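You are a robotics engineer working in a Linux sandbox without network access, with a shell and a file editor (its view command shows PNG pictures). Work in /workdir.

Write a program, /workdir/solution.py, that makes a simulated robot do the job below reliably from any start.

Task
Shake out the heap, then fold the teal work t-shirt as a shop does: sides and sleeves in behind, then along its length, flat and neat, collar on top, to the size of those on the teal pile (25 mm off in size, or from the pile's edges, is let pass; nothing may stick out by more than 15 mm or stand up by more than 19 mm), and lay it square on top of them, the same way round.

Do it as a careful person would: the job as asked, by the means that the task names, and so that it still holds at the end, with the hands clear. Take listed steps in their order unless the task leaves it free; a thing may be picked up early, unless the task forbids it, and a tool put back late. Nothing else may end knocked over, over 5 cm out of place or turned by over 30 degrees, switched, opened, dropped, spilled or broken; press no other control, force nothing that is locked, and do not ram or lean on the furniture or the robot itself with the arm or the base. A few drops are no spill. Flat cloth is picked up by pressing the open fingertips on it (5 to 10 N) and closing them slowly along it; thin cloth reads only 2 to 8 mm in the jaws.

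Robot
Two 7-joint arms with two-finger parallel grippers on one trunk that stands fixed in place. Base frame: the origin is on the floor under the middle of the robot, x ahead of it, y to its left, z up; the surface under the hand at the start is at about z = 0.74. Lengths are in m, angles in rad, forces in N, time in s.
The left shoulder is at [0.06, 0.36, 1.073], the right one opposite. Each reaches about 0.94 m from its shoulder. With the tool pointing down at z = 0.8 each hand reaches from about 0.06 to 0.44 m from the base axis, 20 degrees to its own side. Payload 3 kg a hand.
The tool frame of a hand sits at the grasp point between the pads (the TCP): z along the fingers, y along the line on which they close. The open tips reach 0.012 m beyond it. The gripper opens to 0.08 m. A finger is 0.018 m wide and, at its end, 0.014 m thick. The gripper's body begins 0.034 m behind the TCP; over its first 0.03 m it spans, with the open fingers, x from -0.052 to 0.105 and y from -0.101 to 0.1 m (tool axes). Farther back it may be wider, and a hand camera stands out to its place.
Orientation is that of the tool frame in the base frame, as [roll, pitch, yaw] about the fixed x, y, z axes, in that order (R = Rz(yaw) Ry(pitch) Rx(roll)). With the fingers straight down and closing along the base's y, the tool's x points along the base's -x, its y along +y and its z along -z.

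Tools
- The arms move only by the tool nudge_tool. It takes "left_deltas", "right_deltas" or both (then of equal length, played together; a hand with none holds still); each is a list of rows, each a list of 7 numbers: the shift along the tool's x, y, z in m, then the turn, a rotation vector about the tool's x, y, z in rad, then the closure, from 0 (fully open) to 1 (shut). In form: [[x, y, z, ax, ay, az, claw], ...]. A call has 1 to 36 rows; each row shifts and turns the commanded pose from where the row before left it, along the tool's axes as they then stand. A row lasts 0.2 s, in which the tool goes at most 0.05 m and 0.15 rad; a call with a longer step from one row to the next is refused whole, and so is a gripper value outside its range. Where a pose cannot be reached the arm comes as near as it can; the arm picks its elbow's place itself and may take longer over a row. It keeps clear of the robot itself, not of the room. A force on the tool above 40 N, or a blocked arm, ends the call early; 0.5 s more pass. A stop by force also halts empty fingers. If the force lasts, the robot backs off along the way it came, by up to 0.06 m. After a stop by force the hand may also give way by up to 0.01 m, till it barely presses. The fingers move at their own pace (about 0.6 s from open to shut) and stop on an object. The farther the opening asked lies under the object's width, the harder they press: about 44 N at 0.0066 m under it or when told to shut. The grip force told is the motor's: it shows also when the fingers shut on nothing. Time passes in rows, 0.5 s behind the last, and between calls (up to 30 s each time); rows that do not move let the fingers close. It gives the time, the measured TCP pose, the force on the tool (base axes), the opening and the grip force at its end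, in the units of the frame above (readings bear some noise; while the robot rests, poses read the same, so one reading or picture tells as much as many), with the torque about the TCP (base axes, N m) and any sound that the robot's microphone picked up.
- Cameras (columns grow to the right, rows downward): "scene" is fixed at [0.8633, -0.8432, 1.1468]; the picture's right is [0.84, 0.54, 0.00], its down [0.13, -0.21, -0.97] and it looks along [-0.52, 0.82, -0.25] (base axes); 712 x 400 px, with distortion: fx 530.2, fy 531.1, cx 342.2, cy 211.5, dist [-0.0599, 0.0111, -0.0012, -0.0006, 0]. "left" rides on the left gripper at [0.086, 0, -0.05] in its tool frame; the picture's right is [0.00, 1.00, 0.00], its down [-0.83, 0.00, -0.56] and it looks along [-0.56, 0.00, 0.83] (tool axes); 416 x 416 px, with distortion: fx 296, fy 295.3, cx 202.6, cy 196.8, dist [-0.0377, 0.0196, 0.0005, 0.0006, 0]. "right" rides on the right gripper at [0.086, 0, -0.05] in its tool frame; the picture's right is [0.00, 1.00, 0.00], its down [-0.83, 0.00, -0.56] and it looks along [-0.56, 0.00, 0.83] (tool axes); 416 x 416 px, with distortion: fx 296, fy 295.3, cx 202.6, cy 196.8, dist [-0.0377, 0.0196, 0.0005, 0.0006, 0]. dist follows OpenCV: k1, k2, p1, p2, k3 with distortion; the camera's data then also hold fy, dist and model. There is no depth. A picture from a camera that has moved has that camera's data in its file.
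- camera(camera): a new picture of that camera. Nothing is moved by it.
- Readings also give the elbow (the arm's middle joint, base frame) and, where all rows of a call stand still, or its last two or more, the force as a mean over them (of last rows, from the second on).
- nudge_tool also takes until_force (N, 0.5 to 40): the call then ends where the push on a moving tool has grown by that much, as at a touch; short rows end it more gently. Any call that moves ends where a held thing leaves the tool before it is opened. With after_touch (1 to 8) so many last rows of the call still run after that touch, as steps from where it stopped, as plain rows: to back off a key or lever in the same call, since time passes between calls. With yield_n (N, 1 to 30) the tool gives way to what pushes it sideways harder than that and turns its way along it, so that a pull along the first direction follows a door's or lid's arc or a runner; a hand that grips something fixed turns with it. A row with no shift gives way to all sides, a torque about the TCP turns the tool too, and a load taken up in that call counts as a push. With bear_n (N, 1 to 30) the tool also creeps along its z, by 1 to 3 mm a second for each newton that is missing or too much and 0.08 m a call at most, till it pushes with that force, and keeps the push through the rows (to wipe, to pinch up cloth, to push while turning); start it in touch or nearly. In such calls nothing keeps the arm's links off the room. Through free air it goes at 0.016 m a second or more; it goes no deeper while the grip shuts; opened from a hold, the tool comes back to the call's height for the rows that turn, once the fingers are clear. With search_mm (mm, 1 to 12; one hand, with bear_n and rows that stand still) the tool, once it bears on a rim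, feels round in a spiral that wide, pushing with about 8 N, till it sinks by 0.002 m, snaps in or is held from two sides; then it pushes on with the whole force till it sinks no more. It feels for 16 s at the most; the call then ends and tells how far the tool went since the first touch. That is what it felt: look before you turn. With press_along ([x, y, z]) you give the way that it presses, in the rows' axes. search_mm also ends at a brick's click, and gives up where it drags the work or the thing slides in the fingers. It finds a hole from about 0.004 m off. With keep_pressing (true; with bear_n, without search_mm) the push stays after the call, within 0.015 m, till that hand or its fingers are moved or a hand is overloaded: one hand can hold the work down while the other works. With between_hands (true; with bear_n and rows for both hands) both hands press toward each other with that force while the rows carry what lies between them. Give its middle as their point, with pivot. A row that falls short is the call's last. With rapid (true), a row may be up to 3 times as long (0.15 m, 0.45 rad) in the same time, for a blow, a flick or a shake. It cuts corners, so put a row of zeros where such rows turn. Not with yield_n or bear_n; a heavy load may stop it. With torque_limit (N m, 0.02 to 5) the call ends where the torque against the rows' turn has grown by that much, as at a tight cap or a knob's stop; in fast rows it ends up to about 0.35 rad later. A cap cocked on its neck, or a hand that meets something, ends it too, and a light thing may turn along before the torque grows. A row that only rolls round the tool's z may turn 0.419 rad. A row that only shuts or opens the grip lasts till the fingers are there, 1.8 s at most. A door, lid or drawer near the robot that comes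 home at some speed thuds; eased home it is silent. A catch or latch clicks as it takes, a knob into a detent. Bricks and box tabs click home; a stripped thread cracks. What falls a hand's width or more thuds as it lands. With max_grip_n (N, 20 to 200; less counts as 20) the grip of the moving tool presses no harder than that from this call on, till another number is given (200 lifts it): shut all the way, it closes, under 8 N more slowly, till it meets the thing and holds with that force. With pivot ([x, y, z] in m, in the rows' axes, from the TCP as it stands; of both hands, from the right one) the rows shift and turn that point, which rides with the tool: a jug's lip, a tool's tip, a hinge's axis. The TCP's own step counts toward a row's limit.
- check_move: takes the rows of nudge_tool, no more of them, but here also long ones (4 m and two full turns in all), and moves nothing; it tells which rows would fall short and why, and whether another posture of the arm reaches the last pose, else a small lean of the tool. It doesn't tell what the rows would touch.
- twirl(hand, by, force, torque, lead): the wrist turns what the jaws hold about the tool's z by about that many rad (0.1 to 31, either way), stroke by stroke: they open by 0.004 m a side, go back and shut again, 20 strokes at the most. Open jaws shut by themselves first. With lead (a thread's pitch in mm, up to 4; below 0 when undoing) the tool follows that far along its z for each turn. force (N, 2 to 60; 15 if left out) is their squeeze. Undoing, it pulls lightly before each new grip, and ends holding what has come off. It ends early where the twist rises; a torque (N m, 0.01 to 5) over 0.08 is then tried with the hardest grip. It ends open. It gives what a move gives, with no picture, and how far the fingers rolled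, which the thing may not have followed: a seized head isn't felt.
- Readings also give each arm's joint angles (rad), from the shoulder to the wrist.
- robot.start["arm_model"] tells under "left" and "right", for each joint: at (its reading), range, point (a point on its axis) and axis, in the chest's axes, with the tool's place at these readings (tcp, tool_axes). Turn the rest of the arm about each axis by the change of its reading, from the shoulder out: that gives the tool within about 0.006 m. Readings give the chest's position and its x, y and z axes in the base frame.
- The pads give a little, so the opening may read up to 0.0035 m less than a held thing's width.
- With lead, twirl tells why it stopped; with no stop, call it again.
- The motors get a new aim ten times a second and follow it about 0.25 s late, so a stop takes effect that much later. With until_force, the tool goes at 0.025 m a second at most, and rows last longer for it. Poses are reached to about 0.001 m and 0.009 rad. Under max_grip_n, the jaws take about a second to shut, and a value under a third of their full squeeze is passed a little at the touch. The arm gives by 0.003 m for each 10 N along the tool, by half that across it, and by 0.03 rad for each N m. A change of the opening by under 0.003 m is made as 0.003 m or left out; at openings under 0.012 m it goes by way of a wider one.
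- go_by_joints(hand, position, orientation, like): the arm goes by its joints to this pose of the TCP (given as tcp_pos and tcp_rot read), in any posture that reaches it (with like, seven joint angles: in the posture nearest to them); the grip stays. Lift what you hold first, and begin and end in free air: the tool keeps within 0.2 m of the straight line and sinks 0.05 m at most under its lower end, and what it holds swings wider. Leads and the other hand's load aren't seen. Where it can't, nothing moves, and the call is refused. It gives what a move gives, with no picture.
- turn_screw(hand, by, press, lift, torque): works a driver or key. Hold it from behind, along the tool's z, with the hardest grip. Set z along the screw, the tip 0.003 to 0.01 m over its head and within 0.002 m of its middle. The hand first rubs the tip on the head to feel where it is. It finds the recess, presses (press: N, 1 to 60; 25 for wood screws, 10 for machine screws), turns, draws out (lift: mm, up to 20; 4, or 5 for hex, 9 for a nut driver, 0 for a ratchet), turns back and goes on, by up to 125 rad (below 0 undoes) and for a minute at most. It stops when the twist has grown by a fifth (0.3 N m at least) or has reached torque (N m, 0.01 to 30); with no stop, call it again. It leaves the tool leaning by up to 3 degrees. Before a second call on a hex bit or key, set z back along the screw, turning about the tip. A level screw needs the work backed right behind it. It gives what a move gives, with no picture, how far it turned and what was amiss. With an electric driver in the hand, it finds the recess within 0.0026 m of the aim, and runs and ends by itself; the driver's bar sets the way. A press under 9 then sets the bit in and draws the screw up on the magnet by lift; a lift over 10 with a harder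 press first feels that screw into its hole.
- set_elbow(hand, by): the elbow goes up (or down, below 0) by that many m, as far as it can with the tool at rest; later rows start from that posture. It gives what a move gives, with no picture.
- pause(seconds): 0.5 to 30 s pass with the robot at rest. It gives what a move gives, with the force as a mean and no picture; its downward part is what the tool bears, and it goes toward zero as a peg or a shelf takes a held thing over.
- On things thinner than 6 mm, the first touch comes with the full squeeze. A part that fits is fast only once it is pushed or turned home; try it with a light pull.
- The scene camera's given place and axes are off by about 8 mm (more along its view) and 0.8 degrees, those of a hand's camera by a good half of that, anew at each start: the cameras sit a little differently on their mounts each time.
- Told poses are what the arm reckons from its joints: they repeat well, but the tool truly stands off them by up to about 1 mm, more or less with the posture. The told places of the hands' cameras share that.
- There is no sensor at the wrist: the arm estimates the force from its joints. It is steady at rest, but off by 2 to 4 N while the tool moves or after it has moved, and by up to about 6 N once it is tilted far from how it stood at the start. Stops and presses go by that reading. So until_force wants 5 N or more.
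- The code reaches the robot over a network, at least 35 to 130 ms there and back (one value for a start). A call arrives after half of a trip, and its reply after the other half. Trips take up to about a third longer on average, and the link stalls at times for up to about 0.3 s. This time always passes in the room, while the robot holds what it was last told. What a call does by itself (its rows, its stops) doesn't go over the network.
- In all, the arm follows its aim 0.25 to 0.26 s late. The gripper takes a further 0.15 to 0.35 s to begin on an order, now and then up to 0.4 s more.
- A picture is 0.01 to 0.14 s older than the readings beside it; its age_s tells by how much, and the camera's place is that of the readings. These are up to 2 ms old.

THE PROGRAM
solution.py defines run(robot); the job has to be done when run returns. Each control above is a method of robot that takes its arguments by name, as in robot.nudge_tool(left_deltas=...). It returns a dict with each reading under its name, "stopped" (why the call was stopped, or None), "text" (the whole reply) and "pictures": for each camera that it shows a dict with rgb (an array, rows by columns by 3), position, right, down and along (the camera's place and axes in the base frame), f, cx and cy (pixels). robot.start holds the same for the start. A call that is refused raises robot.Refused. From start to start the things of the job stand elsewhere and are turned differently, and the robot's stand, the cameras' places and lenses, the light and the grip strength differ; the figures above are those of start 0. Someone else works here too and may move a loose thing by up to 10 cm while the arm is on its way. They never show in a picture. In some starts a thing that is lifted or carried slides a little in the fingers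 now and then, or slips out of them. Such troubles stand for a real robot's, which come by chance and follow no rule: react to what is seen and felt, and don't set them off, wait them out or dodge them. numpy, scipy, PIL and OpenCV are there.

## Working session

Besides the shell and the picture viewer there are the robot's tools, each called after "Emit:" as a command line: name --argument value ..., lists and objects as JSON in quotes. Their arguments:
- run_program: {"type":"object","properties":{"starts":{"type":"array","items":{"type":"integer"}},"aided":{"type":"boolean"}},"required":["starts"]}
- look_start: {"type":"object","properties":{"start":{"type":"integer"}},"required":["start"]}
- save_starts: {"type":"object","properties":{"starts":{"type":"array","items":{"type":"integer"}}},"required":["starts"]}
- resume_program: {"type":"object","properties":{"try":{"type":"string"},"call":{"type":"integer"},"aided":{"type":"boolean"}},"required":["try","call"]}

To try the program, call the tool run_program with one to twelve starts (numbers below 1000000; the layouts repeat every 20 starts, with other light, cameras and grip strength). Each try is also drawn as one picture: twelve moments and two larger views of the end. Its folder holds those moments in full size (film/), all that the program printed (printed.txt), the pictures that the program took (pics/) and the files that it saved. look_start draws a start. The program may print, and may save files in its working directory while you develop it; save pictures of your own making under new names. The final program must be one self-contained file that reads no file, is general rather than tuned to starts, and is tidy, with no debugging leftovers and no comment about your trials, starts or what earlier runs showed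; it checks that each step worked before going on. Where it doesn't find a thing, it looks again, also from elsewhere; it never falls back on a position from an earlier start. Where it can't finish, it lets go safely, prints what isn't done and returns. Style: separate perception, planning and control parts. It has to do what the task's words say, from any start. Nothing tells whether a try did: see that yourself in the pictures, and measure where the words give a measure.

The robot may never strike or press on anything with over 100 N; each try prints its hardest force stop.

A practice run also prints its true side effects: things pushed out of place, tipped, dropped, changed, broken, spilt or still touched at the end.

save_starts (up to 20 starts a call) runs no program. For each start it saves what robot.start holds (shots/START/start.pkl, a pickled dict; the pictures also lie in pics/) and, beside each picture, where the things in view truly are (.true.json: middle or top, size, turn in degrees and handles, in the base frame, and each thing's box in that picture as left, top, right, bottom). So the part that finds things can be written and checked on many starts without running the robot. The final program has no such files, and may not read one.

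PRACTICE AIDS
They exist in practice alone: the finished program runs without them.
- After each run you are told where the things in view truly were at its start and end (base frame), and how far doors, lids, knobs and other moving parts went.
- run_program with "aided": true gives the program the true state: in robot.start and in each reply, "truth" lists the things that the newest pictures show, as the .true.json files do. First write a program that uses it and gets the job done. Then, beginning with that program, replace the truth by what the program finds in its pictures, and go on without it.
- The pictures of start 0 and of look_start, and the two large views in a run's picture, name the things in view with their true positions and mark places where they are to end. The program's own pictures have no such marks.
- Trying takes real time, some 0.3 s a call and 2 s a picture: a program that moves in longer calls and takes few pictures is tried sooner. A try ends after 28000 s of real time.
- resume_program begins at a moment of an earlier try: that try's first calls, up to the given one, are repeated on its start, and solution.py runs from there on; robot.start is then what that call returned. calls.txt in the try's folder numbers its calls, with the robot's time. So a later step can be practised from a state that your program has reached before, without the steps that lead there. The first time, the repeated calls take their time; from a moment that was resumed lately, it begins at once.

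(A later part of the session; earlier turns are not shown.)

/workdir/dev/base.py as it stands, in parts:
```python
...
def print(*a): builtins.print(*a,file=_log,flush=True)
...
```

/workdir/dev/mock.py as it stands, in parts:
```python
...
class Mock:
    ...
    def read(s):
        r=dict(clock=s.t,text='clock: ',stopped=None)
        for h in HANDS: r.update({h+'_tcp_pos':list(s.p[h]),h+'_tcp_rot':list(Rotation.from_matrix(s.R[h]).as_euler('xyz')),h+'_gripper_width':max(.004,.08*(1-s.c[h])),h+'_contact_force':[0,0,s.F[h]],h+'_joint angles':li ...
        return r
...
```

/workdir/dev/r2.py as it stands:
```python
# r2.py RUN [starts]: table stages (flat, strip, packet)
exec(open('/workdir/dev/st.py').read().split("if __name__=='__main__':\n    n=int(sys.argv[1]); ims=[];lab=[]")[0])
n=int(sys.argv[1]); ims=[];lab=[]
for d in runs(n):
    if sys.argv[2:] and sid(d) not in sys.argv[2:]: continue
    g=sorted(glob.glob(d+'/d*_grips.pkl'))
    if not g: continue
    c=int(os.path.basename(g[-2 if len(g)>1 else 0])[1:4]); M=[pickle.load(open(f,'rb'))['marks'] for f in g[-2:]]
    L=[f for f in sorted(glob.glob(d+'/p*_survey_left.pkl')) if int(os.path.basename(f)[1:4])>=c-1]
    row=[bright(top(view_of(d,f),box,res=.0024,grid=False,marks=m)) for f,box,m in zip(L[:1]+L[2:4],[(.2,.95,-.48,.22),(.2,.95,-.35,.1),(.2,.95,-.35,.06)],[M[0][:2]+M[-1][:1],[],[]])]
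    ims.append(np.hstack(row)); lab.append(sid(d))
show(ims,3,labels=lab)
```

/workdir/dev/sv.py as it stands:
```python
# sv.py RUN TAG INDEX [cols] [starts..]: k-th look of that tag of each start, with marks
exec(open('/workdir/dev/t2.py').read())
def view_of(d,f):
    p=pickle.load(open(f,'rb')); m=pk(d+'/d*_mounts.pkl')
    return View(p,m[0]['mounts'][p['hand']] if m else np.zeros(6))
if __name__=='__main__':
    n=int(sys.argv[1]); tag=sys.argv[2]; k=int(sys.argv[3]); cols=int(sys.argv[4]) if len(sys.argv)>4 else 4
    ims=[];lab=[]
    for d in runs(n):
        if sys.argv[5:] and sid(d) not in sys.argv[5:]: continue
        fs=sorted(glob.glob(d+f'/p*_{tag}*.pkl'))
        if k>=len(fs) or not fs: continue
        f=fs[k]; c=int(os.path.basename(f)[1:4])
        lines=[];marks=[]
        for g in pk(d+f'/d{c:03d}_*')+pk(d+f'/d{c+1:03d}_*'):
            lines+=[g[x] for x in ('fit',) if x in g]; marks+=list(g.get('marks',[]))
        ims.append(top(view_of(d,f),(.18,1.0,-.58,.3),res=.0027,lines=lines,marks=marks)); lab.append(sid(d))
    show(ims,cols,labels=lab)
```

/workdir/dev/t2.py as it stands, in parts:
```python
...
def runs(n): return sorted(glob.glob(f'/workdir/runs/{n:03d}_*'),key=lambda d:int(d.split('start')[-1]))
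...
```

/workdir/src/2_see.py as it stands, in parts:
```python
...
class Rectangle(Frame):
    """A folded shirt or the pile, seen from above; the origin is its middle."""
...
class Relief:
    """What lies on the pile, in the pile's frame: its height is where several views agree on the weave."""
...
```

```bash
cd /workdir; cut -c1-170 runs/040_start100/log.txt | sed -E 's/ F=\[[^]]*\] w=[0-9.]+//' | awk '/^#/{h=$0; next} /^    [lr] p/{print substr(h,1,22), $0; next} {print}' | grep -v "carry<lay.* l p" | head -150
```

```text
#1 reset<run t=2.8 rea     l p=[0.42  0.401 1.198] q=[0.2, -0.6, -0.2, 2.3, -0.1, 1.4, 0.1]
#2 reset<run t=4.1 rea     r p=[ 0.42  -0.399  1.2  ] q=[-0.2, -0.6, 0.1, 2.3, 0.1, 1.4, -0.0]
  * === LAY -0.020 0.500 12
#3 carry<lay t=8.2 rea     r p=[ 0.572 -0.204  0.859] q=[0.2, 0.3, 0.1, 2.3, -0.1, 0.6, -1.4]
#4 carry<lay t=13.8 re     r p=[ 0.722 -0.488  1.187] q=[-0.1, 0.1, -0.1, 1.9, 0.5, 0.6, -2.3]
#5 carry<lay t=19.4 re     r p=[ 0.347 -0.57   0.822] q=[-0.3, 0.1, -0.3, 2.9, 0.1, 0.2, -2.5]
#6 let_go<lay t=23.3 r     l p=[ 0.314 -0.41   0.922] q=[1.1, 0.8, 0.2, 1.5, -0.1, 0.2, -0.1] 
#6 let_go<lay t=23.3 r     r p=[ 0.347 -0.57   0.922] q=[-0.3, -0.3, -0.3, 2.8, -0.2, 0.6, -2.3]
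#7 leave<guard t=28.2      l p=[0.42  0.401 1.198] q=[-0.2, -0.6, 0.0, 2.3, 0.0, 1.4, -0.0]
  * gap 0.716 [17, 16] [-0.095  0.995  0.029]
#8 reset<run t=28.9 re     l p=[0.42 0.4  1.2 ] q=[-0.2, -0.6, 0.0, 2.3, 0.0, 1.4, -0.0]
#9 reset<run t=32.3 re     r p=[ 0.42 -0.4   1.2 ] q=[-0.5, -0.7, 0.3, 2.3, 0.2, 1.5, -0.2]
  * === LAY -0.035 0.500 10
#10 carry<lay t=37.1 r     r p=[ 0.573 -0.203  0.86 ] q=[-0.1, 0.3, 0.4, 2.3, -0.3, 0.6, -1.2]
#11 carry<lay t=42.8 r     r p=[ 0.722 -0.511  1.188] q=[-0.4, 0.1, 0.2, 1.9, 0.4, 0.6, -2.3]
#12 carry<lay t=48.3 r     r p=[ 0.348 -0.576  0.821] q=[-0.6, 0.1, -0.1, 2.8, 0.0, 0.2, -2.4]
#13 let_go<lay t=52.2      l p=[ 0.318 -0.4    0.92 ] q=[1.0, 0.8, 0.3, 1.6, -0.2, 0.2, -0.1] 
#13 let_go<lay t=52.2      r p=[ 0.348 -0.576  0.92 ] q=[-0.6, -0.3, -0.0, 2.8, -0.0, 0.6, -2.4]
#14 leave<guard t=56.9     l p=[0.417 0.401 1.2  ] q=[-0.3, -0.6, 0.2, 2.3, 0.1, 1.4, -0.1]
  * gap 0.668 [19, 19] [-0.152  0.988 -0.038]
#15 reset<run t=57.6 r     l p=[0.42  0.399 1.2  ] q=[-0.3, -0.6, 0.2, 2.3, 0.1, 1.4, -0.1]
#16 reset<run t=61.1 r     r p=[ 0.42  -0.399  1.2  ] q=[-0.8, -0.7, 0.5, 2.3, 0.3, 1.5, -0.3]
  * unwind right [-0.815, -0.740, 0.508, 2.316, 0.332, 1.504, -0.330]
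#17 unwind<reset t=63.     r p=[ 0.421 -0.399  1.2  ] q=[-0.1, -0.6, -0.0, 2.3, -0.0, 1.4, 0.0]
  * === LAY -0.010 0.500 15
#18 carry<lay t=67.9 r     r p=[ 0.572 -0.203  0.861] q=[0.3, 0.3, 0.0, 2.3, -0.0, 0.6, -1.4]
#19 carry<lay t=73.4 r     r p=[ 0.723 -0.465  1.186] q=[-0.0, 0.1, -0.2, 1.8, 0.3, 0.9, -2.2]
#20 carry<lay t=79.1 r     r p=[ 0.351 -0.562  0.82 ] q=[-0.2, 0.1, -0.3, 2.9, 0.1, 0.2, -2.5]
#21 let_go<lay t=81.8      l p=[ 0.308 -0.412  0.924] q=[1.1, 0.8, 0.2, 1.5, -0.2, 0.2, 0.1] 
#21 let_go<lay t=81.8      r p=[ 0.351 -0.562  0.92 ] q=[-0.3, -0.3, -0.4, 2.9, -0.2, 0.6, -2.3]
#22 leave<guard t=86.7     l p=[0.421 0.4   1.199] q=[-0.2, -0.6, 0.1, 2.3, 0.0, 1.4, -0.0]
  * gap 0.717 [15, 13] [-0.071  0.994  0.086]
#23 reset<run t=88.2 r     l p=[0.42  0.4   1.199] q=[-0.2, -0.6, 0.1, 2.3, 0.0, 1.4, -0.0]
#24 reset<run t=91.8 r     r p=[ 0.421 -0.399  1.2  ] q=[-0.5, -0.6, 0.3, 2.3, 0.2, 1.4, -0.2]
  * === LAY 0.020 0.500 12
#25 carry<lay t=95.9 r     r p=[ 0.573 -0.203  0.86 ] q=[-0.1, 0.3, 0.4, 2.3, -0.2, 0.6, -1.3]
#26 carry<lay t=100.5      r p=[ 0.712 -0.451  1.186] q=[-0.3, 0.1, 0.2, 1.7, 0.1, 1.0, -2.0]
#27 carry<lay t=105.6      r p=[ 0.338 -0.531  0.823] q=[-0.5, -0.0, -0.0, 2.9, -0.0, 0.2, -2.3]
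#28 let_go<lay t=108.4     l p=[ 0.307 -0.375  0.92 ] q=[1.1, 0.7, 0.2, 1.7, -0.2, 0.2, -0.0] 
#28 let_go<lay t=108.4     r p=[ 0.338 -0.53   0.923] q=[-0.6, -0.4, 0.0, 2.9, 0.0, 0.6, -2.3]
#29 leave<guard t=113.     l p=[0.421 0.401 1.196] q=[-0.3, -0.6, 0.1, 2.3, 0.1, 1.4, -0.1]
  * gap 0.648 [19, 19] [-0.104  0.994 -0.028]
#30 reset<run t=113.8      l p=[0.42  0.4   1.201] q=[-0.3, -0.6, 0.1, 2.3, 0.1, 1.4, -0.1]
#31 reset<run t=117.2      r p=[ 0.419 -0.4    1.2  ] q=[-0.8, -0.8, 0.5, 2.3, 0.3, 1.5, -0.4]
  * unwind right [-0.836, -0.752, 0.517, 2.318, 0.344, 1.508, -0.353]
#32 unwind<reset t=119     r p=[ 0.419 -0.399  1.2  ] q=[-0.1, -0.6, -0.0, 2.3, 0.0, 1.4, 0.0]
  * === LAY -0.012 1 12
#33 carry<lay t=123.2      r p=[ 0.572 -0.204  0.859] q=[0.3, 0.3, 0.0, 2.3, -0.0, 0.6, -1.4]
#34 carry<lay t=129.6      r p=[ 0.721 -0.479  1.187] q=[1.6, -0.8, -1.5, 2.2, 0.3, -0.3, -2.6]
#35 carry<lay t=134.9      r p=[ 0.343 -0.558  0.824] q=[1.7, -0.0, -2.4, 2.9, -0.1, 0.2, -2.3]
#36 let_go<lay t=138.5     l p=[ 0.31  -0.408  0.923] q=[1.0, 0.8, 0.3, 1.5, -0.4, 0.2, 0.1] 
#36 let_go<lay t=138.5     r p=[ 0.342 -0.56   0.924] q=[1.9, 0.4, -2.4, 2.9, 0.5, 0.7, -2.7]
#37 leave<guard t=144.     l p=[0.423 0.4   1.201] q=[-0.5, -0.6, 0.3, 2.3, 0.2, 1.4, -0.2]
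  * unwind right [1.899, 0.431, -2.424, 2.855, 0.459, 0.674, -2.721]
#38 unwind<leave t=148     r p=[ 0.343 -0.56   0.924] q=[0.2, -0.5, -0.9, 2.8, -0.6, 0.7, -2.0]
  * gap 0.699 [15, 9] [-0.08   0.968  0.239]
#39 reset<run t=149.2      l p=[0.42 0.4  1.2 ] q=[-0.5, -0.7, 0.3, 2.3, 0.2, 1.4, -0.2]
#40 reset<run t=152.6      r p=[ 0.42  -0.399  1.199] q=[-0.1, -0.6, -0.0, 2.3, -0.0, 1.4, 0.0]
  * === LAY -0.016 1 13
#41 carry<lay t=156.7      r p=[ 0.571 -0.203  0.86 ] q=[0.3, 0.3, -0.0, 2.3, 0.0, 0.6, -1.4]
#42 carry<lay t=163.0      r p=[ 0.722 -0.481  1.186] q=[1.2, 0.2, -1.4, 2.0, 2.0, 0.6, -3.6]
#43 carry<lay t=168.9      r p=[ 0.348 -0.568  0.822] q=[1.0, 0.6, -1.3, 2.7, 1.2, 0.6, -3.2]
#44 let_go<lay t=171.4     l p=[ 0.311 -0.411  0.914] q=[1.1, 0.8, 0.2, 1.5, -0.2, 0.2, 0.0] 
#44 let_go<lay t=171.4     r p=[ 0.348 -0.567  0.923] q=[1.4, 0.8, -1.9, 2.8, 0.9, 0.9, -3.1]
    NOTE left hand out of reach, approached as far as the arm can: row 9 (row 9: the arm would meet the other arm; short by 0.009 m and 0.0 rad)
  * SHORT left 0.009 [ 0.311 -0.411  0.923 -1.35   0.132 -0.596  0.375]
#45 leave<guard t=176.     l p=[0.418 0.4   1.201] q=[-0.3, -0.6, 0.1, 2.3, 0.1, 1.4, -0.1]
  * unwind right [1.419, 0.754, -1.906, 2.782, 0.949, 0.925, -3.096]
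#46 unwind<leave t=179     r p=[ 0.348 -0.567  0.922] q=[0.2, -0.5, -0.9, 2.8, -0.6, 0.7, -2.0]
  * gap 0.714 [13, 9] [-0.054  0.988  0.141]
#47 reset<run t=180.3      l p=[0.42 0.4  1.2 ] q=[-0.3, -0.6, 0.1, 2.3, 0.1, 1.4, -0.1]
#48 reset<run t=183.7      r p=[ 0.421 -0.399  1.199] q=[-0.1, -0.6, -0.0, 2.3, -0.0, 1.4, 0.0]
  * === LAY -0.020 1 12
#49 carry<lay t=187.8      r p=[ 0.572 -0.202  0.86 ] q=[0.3, 0.3, -0.0, 2.3, 0.0, 0.6, -1.4]
#50 carry<lay t=193.5      r p=[ 0.723 -0.489  1.186] q=[1.1, 0.2, -1.4, 2.0, 2.0, 0.6, -3.6]
#51 carry<lay t=198.8      r p=[ 0.345 -0.569  0.824] q=[1.0, 0.6, -1.4, 2.8, 1.2, 0.6, -3.2]
#52 let_go<lay t=202.7     l p=[ 0.313 -0.412  0.922] q=[1.2, 0.8, 0.1, 1.5, 0.0, 0.2, -0.2] 
#52 let_go<lay t=202.7     r p=[ 0.345 -0.57   0.924] q=[0.2, -0.5, -0.9, 2.8, -0.6, 0.7, -2.0]
#53 leave<guard t=207.     l p=[0.419 0.4   1.199] q=[-0.0, -0.6, -0.1, 2.3, -0.0, 1.4, 0.0]
  * unwind right [0.155, -0.464, -0.894, 2.824, -0.567, 0.707, -2.012]
#54 unwind<leave t=208     r p=[ 0.345 -0.57   0.924] q=[0.2, -0.5, -0.9, 2.8, -0.6, 0.7, -2.0]
  * gap 0.720 [0, 0] [0. 1. 0.]
#55 reset<run t=209.0      l p=[0.42 0.4  1.2 ] q=[-0.0, -0.6, -0.1, 2.3, -0.0, 1.4, 0.1]
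#56 reset<run t=212.3      r p=[ 0.42  -0.401  1.2  ] q=[-0.1, -0.6, -0.0, 2.3, -0.0, 1.4, 0.0]
  * === STUCK A
  * === LAY -0.012 1 12
#57 carry<lay t=217.0      r p=[ 0.574 -0.203  0.861] q=[0.3, 0.3, -0.0, 2.3, 0.0, 0.6, -1.4]
#58 carry<lay t=223.3      r p=[ 0.721 -0.481  1.185] q=[1.6, -0.8, -1.5, 2.2, 0.3, -0.3, -2.6]
#59 carry<lay t=228.8      r p=[ 0.345 -0.56   0.823] q=[1.7, -0.1, -2.3, 2.9, -0.2, 0.2, -2.3]
#60 let_go<lay t=231.8     l p=[ 0.311 -0.404  0.922] q=[1.0, 0.8, 0.3, 1.5, -0.4, 0.2, 0.1] 
#60 let_go<lay t=231.8     r p=[ 0.346 -0.559  0.923] q=[1.9, 0.4, -2.4, 2.9, 0.5, 0.7, -2.7]
#61 <lambda><guard t=2     r p=[ 0.55  -0.622  1.1  ] q=[1.7, -0.0, -2.2, 2.0, -0.0, 1.2, 0.0]
  * gap 0.231 [29, 12] [ 0.91   0.356 -0.213]
#62 part<run t=237.2 r     l p=[ 0.339 -0.394  0.916] q=[0.9, 0.8, 0.3, 1.5, -0.4, 0.2, 0.0]
  * gap 0.261 [29, 12] [ 0.911  0.355 -0.21 ]
#63 part<run t=238.1 r     l p=[ 0.366 -0.384  0.91 ] q=[0.9, 0.8, 0.4, 1.5, -0.3, 0.2, -0.0]
  * gap 0.291 [29, 12] [ 0.911  0.355 -0.211]
#64 reset<run t=242.4      l p=[0.421 0.4   1.2  ] q=[-0.3, -0.6, 0.1, 2.3, 0.1, 1.4, -0.1]
#65 reset<run t=244.2      r p=[ 0.42  -0.401  1.2  ] q=[2.2, 0.8, -2.6, 2.3, 0.4, 1.5, -0.4]
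  * unwind right [2.208, 0.794, -2.567, 2.314, 0.400, 1.529, -0.410]
#66 unwind<reset t=249     r p=[ 0.42  -0.402  1.201] q=[-0.1, -0.6, -0.0, 2.3, -0.0, 1.4, -0.0]
  * === STUCK B
#67 run<run t=252.3 re     l p=[0.471 0.011 1.35 ] q=[0.0, 0.2, 0.7, 1.2, 0.2, 1.9, 0.8] 
#67 run<run t=252.3 re     r p=[ 0.512 -0.097  0.858] q=[0.2, 0.3, 0.3, 2.3, -0.2, 0.5, 0.1]
#68 <lambda><guard t=2     r p=[ 0.526 -0.023  1.058] q=[0.2, 0.0, 0.4, 2.1, -0.0, 0.8, 0.0]
    NOTE right hand out of reach, approached as far as the arm can: row 9 (row 9: the arm would meet the other arm; short by 0.038 m and 0.07 rad)
#69 <lambda><guard t=2     r p=[ 0.526 -0.023  1.057] q=[0.2, 0.0, 0.4, 2.1, -0.1, 0.8, 0.0]
    NOTE right hand out of reach, approached as far as the arm can: row 1 (row 1: the arm would meet the other arm; short by 0.05 m and 0.157 rad)
#70 <lambda><guard t=2     r p=[ 0.526 -0.023  1.056] q=[0.2, 0.0, 0.4, 2.1, -0.1, 0.8, 0.0]
    NOTE right hand out of reach, approached as far as the arm can: row 1 (row 1: the arm would meet the other arm; short by 0.05 m and 0.157 rad)
#71 <lambda><guard t=2     r p=[ 0.526 -0.023  1.057] q=[0.2, 0.0, 0.4, 2.1, -0.1, 0.8, 0.0]
    NOTE right hand out of reach, approached as far as the arm can: row 1 (row 1: the arm would meet the other arm; short by 0.05 m and 0.157 rad)
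#72 <lambda><guard t=2     r p=[ 0.526 -0.023  1.057] q=[0.2, 0.0, 0.4, 2.1, -0.1, 0.8, 0.0]
    NOTE right hand out of reach, approached as far as the arm can: row 1 (row 1: the arm would meet the other arm; short by 0.05 m and 0.157 rad)
#73 <lambda><guard t=2     r p=[ 0.526 -0.023  1.057] q=[0.2, 0.0, 0.4, 2.1, -0.1, 0.8, 0.0]
    NOTE right hand out of reach, approached as far as the arm can: row 1 (row 1: the arm would meet the other arm; short by 0.05 m and 0.157 rad)
#74 <lambda><guard t=2     r p=[ 0.526 -0.023  1.057] q=[0.2, 0.0, 0.4, 2.1, -0.1, 0.8, 0.0]
    NOTE right hand out of reach, approached as far as the arm can: row 1 (row 1: the arm would meet the other arm; short by 0.05 m and 0.157 rad)
#75 <lambda><guard t=2     r p=[ 0.526 -0.023  1.057] q=[0.2, 0.0, 0.4, 2.1, -0.1, 0.8, 0.0]
    NOTE right hand out of reach, approached as far as the arm can: row 1 (row 1: the arm would meet the other arm; short by 0.05 m and 0.157 rad)
#76 <lambda><guard t=2     r p=[ 0.526 -0.023  1.057] q=[0.2, 0.0, 0.4, 2.1, -0.1, 0.8, 0.0]
    NOTE right hand out of reach, approached as far as the arm can: row 1 (row 1: the arm would meet the other arm; short by 0.05 m and 0.157 rad)
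#77 <lambda><guard t=2     r p=[ 0.526 -0.023  1.057] q=[0.2, 0.0, 0.4, 2.1, -0.1, 0.8, 0.0]
    NOTE right hand out of reach, approached as far as the arm can: row 1 (row 1: the arm would meet the other arm; short by 0.05 m and 0.157 rad)
#78 <lambda><guard t=2     r p=[ 0.526 -0.023  1.057] q=[0.2, 0.0, 0.4, 2.1, -0.1, 0.8, 0.0]
    NOTE right hand out of reach, approached as far as the arm can: row 1 (row 1: the arm would meet the other arm; short by 0.05 m and 0.157 rad)
#79 <lambda><guard t=2     r p=[ 0.526 -0.023  1.057] q=[0.2, 0.0, 0.4, 2.1, -0.1, 0.8, 0.0]
    NOTE right hand out of reach, approached as far as the arm can: row 1 (row 1: the arm would meet the other arm; short by 0.05 m and 0.157 rad)
#80 <lambda><guard t=2     r p=[ 0.526 -0.023  1.057] q=[0.2, 0.0, 0.4, 2.1, -0.1, 0.8, 0.0]
    NOTE right hand out of reach, approached as far as the arm can: row 1 (row 1: the arm would meet the other arm; short by 0.05 m and 0.157 rad)
#81 <lambda><guard t=2     r p=[ 0.526 -0.023  1.057] q=[0.2, 0.0, 0.4, 2.1, -0.1, 0.8, 0.0]
    NOTE right hand out of reach, approached as far as the arm can: row 1 (row 1: the arm would meet the other arm; short by 0.05 m and 0.157 rad)
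#82 <lambda><guard t=2     r p=[ 0.526 -0.023  1.057] q=[0.2, 0.0, 0.4, 2.1, -0.1, 0.8, 0.0]
    NOTE right hand out of reach, approached as far as the arm can: row 1 (row 1: the arm would meet the other arm; short by 0.05 m and 0.157 rad)
  * SHORT right 0.556 [ 0.52  -0.14   1.6    0.446  1.26   0.602  0.375]
  * TROUBLE the right hand did not get to its place
  * gap 0.102 [39, 29] [-0.234  0.478  0.847]
#83 part<run t=265.9 r     l p=[0.464 0.025 1.375] q=[0.0, 0.2, 0.7, 1.1, 0.2, 2.0, 0.8]
#84 part<run t=266.6 r     r p=[ 0.533 -0.037  1.032] q=[0.2, 0.0, 0.4, 2.2, -0.1, 0.8, 0.0]
  * gap 0.160 [39, 28] [0.01  0.661 0.75 ]
#85 part<run t=267.4 r     l p=[0.464 0.044 1.399] q=[0.0, 0.2, 0.6, 1.0, 0.2, 2.1, 0.8]
#86 part<run t=268.1 r     r p=[ 0.532 -0.058  1.009] q=[0.2, 0.0, 0.4, 2.2, -0.1, 0.7, -0.0]
  * gap 0.218 [39, 28] [0.011 0.662 0.749]
#87 part<run t=268.9 r     l p=[0.464 0.064 1.42 ] q=[0.0, 0.3, 0.6, 0.8, 0.2, 2.2, 0.8]
#88 part<run t=269.7 r     r p=[ 0.532 -0.077  0.987] q=[0.2, 0.0, 0.3, 2.3, -0.1, 0.6, -0.0]
  * gap 0.273 [39, 28] [0.011 0.664 0.748]
#89 part<run t=270.6 r     l p=[0.465 0.085 1.442] q=[0.2, 0.4, 0.7, 0.5, 0.0, 2.4, 0.8]
#90 part<run t=271.3 r     r p=[ 0.531 -0.098  0.965] q=[0.2, 0.1, 0.3, 2.4, -0.1, 0.6, -0.1]
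  * gap 0.330 [39, 28] [0.009 0.668 0.744]
#91 reset<run t=274.9      l p=[0.422 0.399 1.201] q=[-0.5, -0.6, 0.3, 2.3, 0.2, 1.5, -0.2]
```

```bash
cd /workdir; grep -h -B3 "would meet the other arm" runs/039_*/log.txt runs/038_*/log.txt runs/032_*/log.txt | grep "^#" | awk '{print $2}' | sort | uniq -c; cat > dev/r7.py <<'E'
# r7.py RUN: strip and laid edge profiles per attempt
exec(open('/workdir/dev/st.py').read().split("if __name__=='__main__':\n    n=")[0])
for d in [d for n in sys.argv[1].split(',') for d in runs(int(n))]:
    if sys.argv[2:] and sid(d) not in sys.argv[2:]: continue
    log=open(d+'/log.txt').read().splitlines()
    F=sorted(glob.glob(d+'/p*_inspect_right.pkl')); L=pk(d+'/d*_laid.pkl'); j=-1; fresh=False
    for i,l in enumerate(log):
        if '* edges' in l: e=eval(l.split('edges')[1])
        if '* length fold' in l: strip=e; fresh=True
        if '* packet' in l: pkt=l; w=[re.search(r'w=([\d.]+)',x).group(1) for x in [log[k+s] for k in range(i,min(i+40,len(log)-2)) if 'carry<turn_onto' in log[k] for s in (1,2)][:2]]
        if '* laid' in l:
            j+=1
            if fresh:
                fresh=False; p=Rectangle(*L[j]['pile']); r=Relief([view_of(d,f) for f in F[5*j:5*j+5]],p); lv=np.arange(-.16,.17,.03)
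                print('==',sid(d),pkt[10:70],w)
                for s,n,k in ((1,'L',0),(-1,'R',1)): print('  ',n,'strip',*strip[k][::2],strip[k][-1],' laid',*[int(1000*(s*r.u[r.cloth&(abs(r.v-l)<.01)]).max(initial=0)) for l in lv])
E
python3 dev/r7.py 39; python3 dev/r2.py 39
```

```text
      1 carry<lay_on_pile
      4 carry<put_down
      1 finish<run
      4 hang<take_sleeves
      1 let_go<lay_on_pile
     23 let_go<put_down
     45 look_at_pile<inspect
     60 survey<open_out
     39 withdraw<stack
== 100  [ 0.579 -0.121] 8.752 0.368 0.275 {left: 0.088, right: -0.0 ['0.0043', '0.0068']
   L strip 141 139 139 136 133 131 129  laid 128 132 130 130 132 132 134 136 138 144 136 126
   R strip 129 133 137 137 135 129 127  laid 127 123 127 129 129 129 137 141 145 145 137 125
== 101  [ 0.584 -0.108] 6.396 0.367 0.272 {left: 0.076, right: -0.0 ['0.004', '0.0075']
   L strip 142 137 135 131 128 123 121  laid 124 128 128 128 128 128 128 130 130 132 126 124
   R strip 127 129 133 132 128 122 120  laid 127 123 125 125 129 131 137 139 139 139 139 127
== 102  [ 0.578 -0.117] 9.367 0.368 0.294 {left: 0.087, right: -0.0 ['0.0059', '0.007']
   L strip 139 139 142 138 139 136 135  laid 130 130 126 130 132 132 134 138 140 136 132 120
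   R strip 127 135 139 141 139 137 134  laid 137 135 139 139 135 135 135 141 137 133 135 131
== 103  [ 0.578 -0.118] 7.075 0.364 0.274 {left: 0.087, right: -0.0 ['0.0049', '0.0065']
   L strip 138 137 137 134 130 127 117  laid 126 124 124 126 130 132 134 138 140 140 140 126
   R strip 122 130 136 135 131 128 124  laid 131 131 131 129 127 125 131 137 137 131 119 115
== 104  [ 0.572 -0.102] 6.315 0.368 0.278 {left: 0.079, right: -0.0 ['0.0062', '0.0073']
   L strip 144 140 141 138 134 135 126  laid 128 130 130 128 128 130 132 134 136 134 134 130
   R strip 131 134 137 141 136 133 130  laid 139 137 137 135 131 131 133 135 133 131 129 123
== 105  [ 0.586 -0.101] 5.989 0.373 0.274 {left: 0.077, right: -0.0 ['0.0048', '0.0059']
   L strip 140 134 136 137 135 132 125  laid 134 126 132 132 130 128 130 132 134 134 136 132
   R strip 130 135 137 137 134 133 137  laid 123 129 131 131 133 131 131 131 133 131 131 125
== 106  [ 0.575 -0.127] 7.173 0.362 0.282 {left: 0.081, right: -0.0 ['0.0051', '0.0065']
   L strip 146 141 139 140 137 133 132  laid 122 118 126 128 128 126 128 130 136 136 136 106
   R strip 134 138 140 140 135 136 135  laid 137 137 137 137 139 139 141 141 145 143 143 125
== 106  [ 0.57  -0.114] 5.694 0.359 0.272 {left: 0.076, right: -0.0 ['0.0051', '0.0065']
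   L strip 138 133 135 134 131 123 121  laid 120 126 126 126 126 126 130 134 148 150 124 104
   R strip 135 136 138 136 130 126 122  laid 131 131 133 133 131 129 131 133 133 131 127 113
== 107  [ 0.573 -0.119] 7.331 0.360 0.284 {left: 0.082, right: -0.0 ['0.0058', '0.007']
   L strip 145 138 136 134 130 124 118  laid 132 136 134 136 138 140 144 148 150 150 146 108
   R strip 126 130 135 135 129 127 123  laid 127 125 123 127 135 143 145 145 143 131 121 97
== 107  [ 0.571 -0.103] 4.124 0.362 0.272 {left: 0.076, right: -0.0 ['0.0064', '0.0055']
   L strip 139 136 136 133 127 118 117  laid 120 124 128 130 128 130 132 136 140 142 140 110
   R strip 136 132 135 133 127 119 117  laid 125 131 129 131 129 127 127 129 129 129 125 119
== 108  [ 0.586 -0.117] 7.303 0.373 0.278 {left: 0.079, right: -0.0 ['0.0043', '0.0068']
   L strip 147 142 139 137 133 128 127  laid 126 126 132 134 134 132 136 138 144 144 138 140
   R strip 126 133 139 138 134 129 126  laid 135 131 135 135 135 137 137 139 145 145 143 139
== 109  [ 0.592 -0.126] 11.218 0.370 0.282 {left: 0.096, right: -0. ['0.0016', '0.0057']
   L strip 148 144 142 137 133 132 131  laid 124 118 120 132 144 156 164 160 182 200 196 142
   R strip 127 131 135 140 135 133 123  laid 135 137 147 147 149 153 157 159 161 161 149 135
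== 109  [ 0.581 -0.103] 5.906 0.365 0.273 {left: 0.077, right: -0.0 ['0.0041', '0.0057']
   L strip 138 132 135 134 131 124 119  laid 130 130 130 128 128 132 142 148 150 150 136 116
   R strip 132 135 135 135 129 127 125  laid 127 129 129 129 127 125 127 129 129 129 127 121
== 110  [ 0.578 -0.12 ] 8.826 0.366 0.274 {left: 0.077, right: -0.0 ['0.0042', '0.0061']
   L strip 139 135 134 132 129 120 117  laid 120 128 130 130 132 132 130 132 134 134 138 124
   R strip 132 134 135 133 125 125 122  laid 131 135 135 135 137 137 139 141 143 145 143 127
== 111  [ 0.574 -0.121] 10.397 0.367 0.275 {left: 0.077, right: -0. ['0.0054', '0.0071']
   L strip 141 138 138 137 135 131 127  laid 124 126 128 130 130 130 130 132 132 134 136 120
   R strip 130 131 136 137 135 130 125  laid 131 131 131 131 129 131 133 131 131 127 125 119
```

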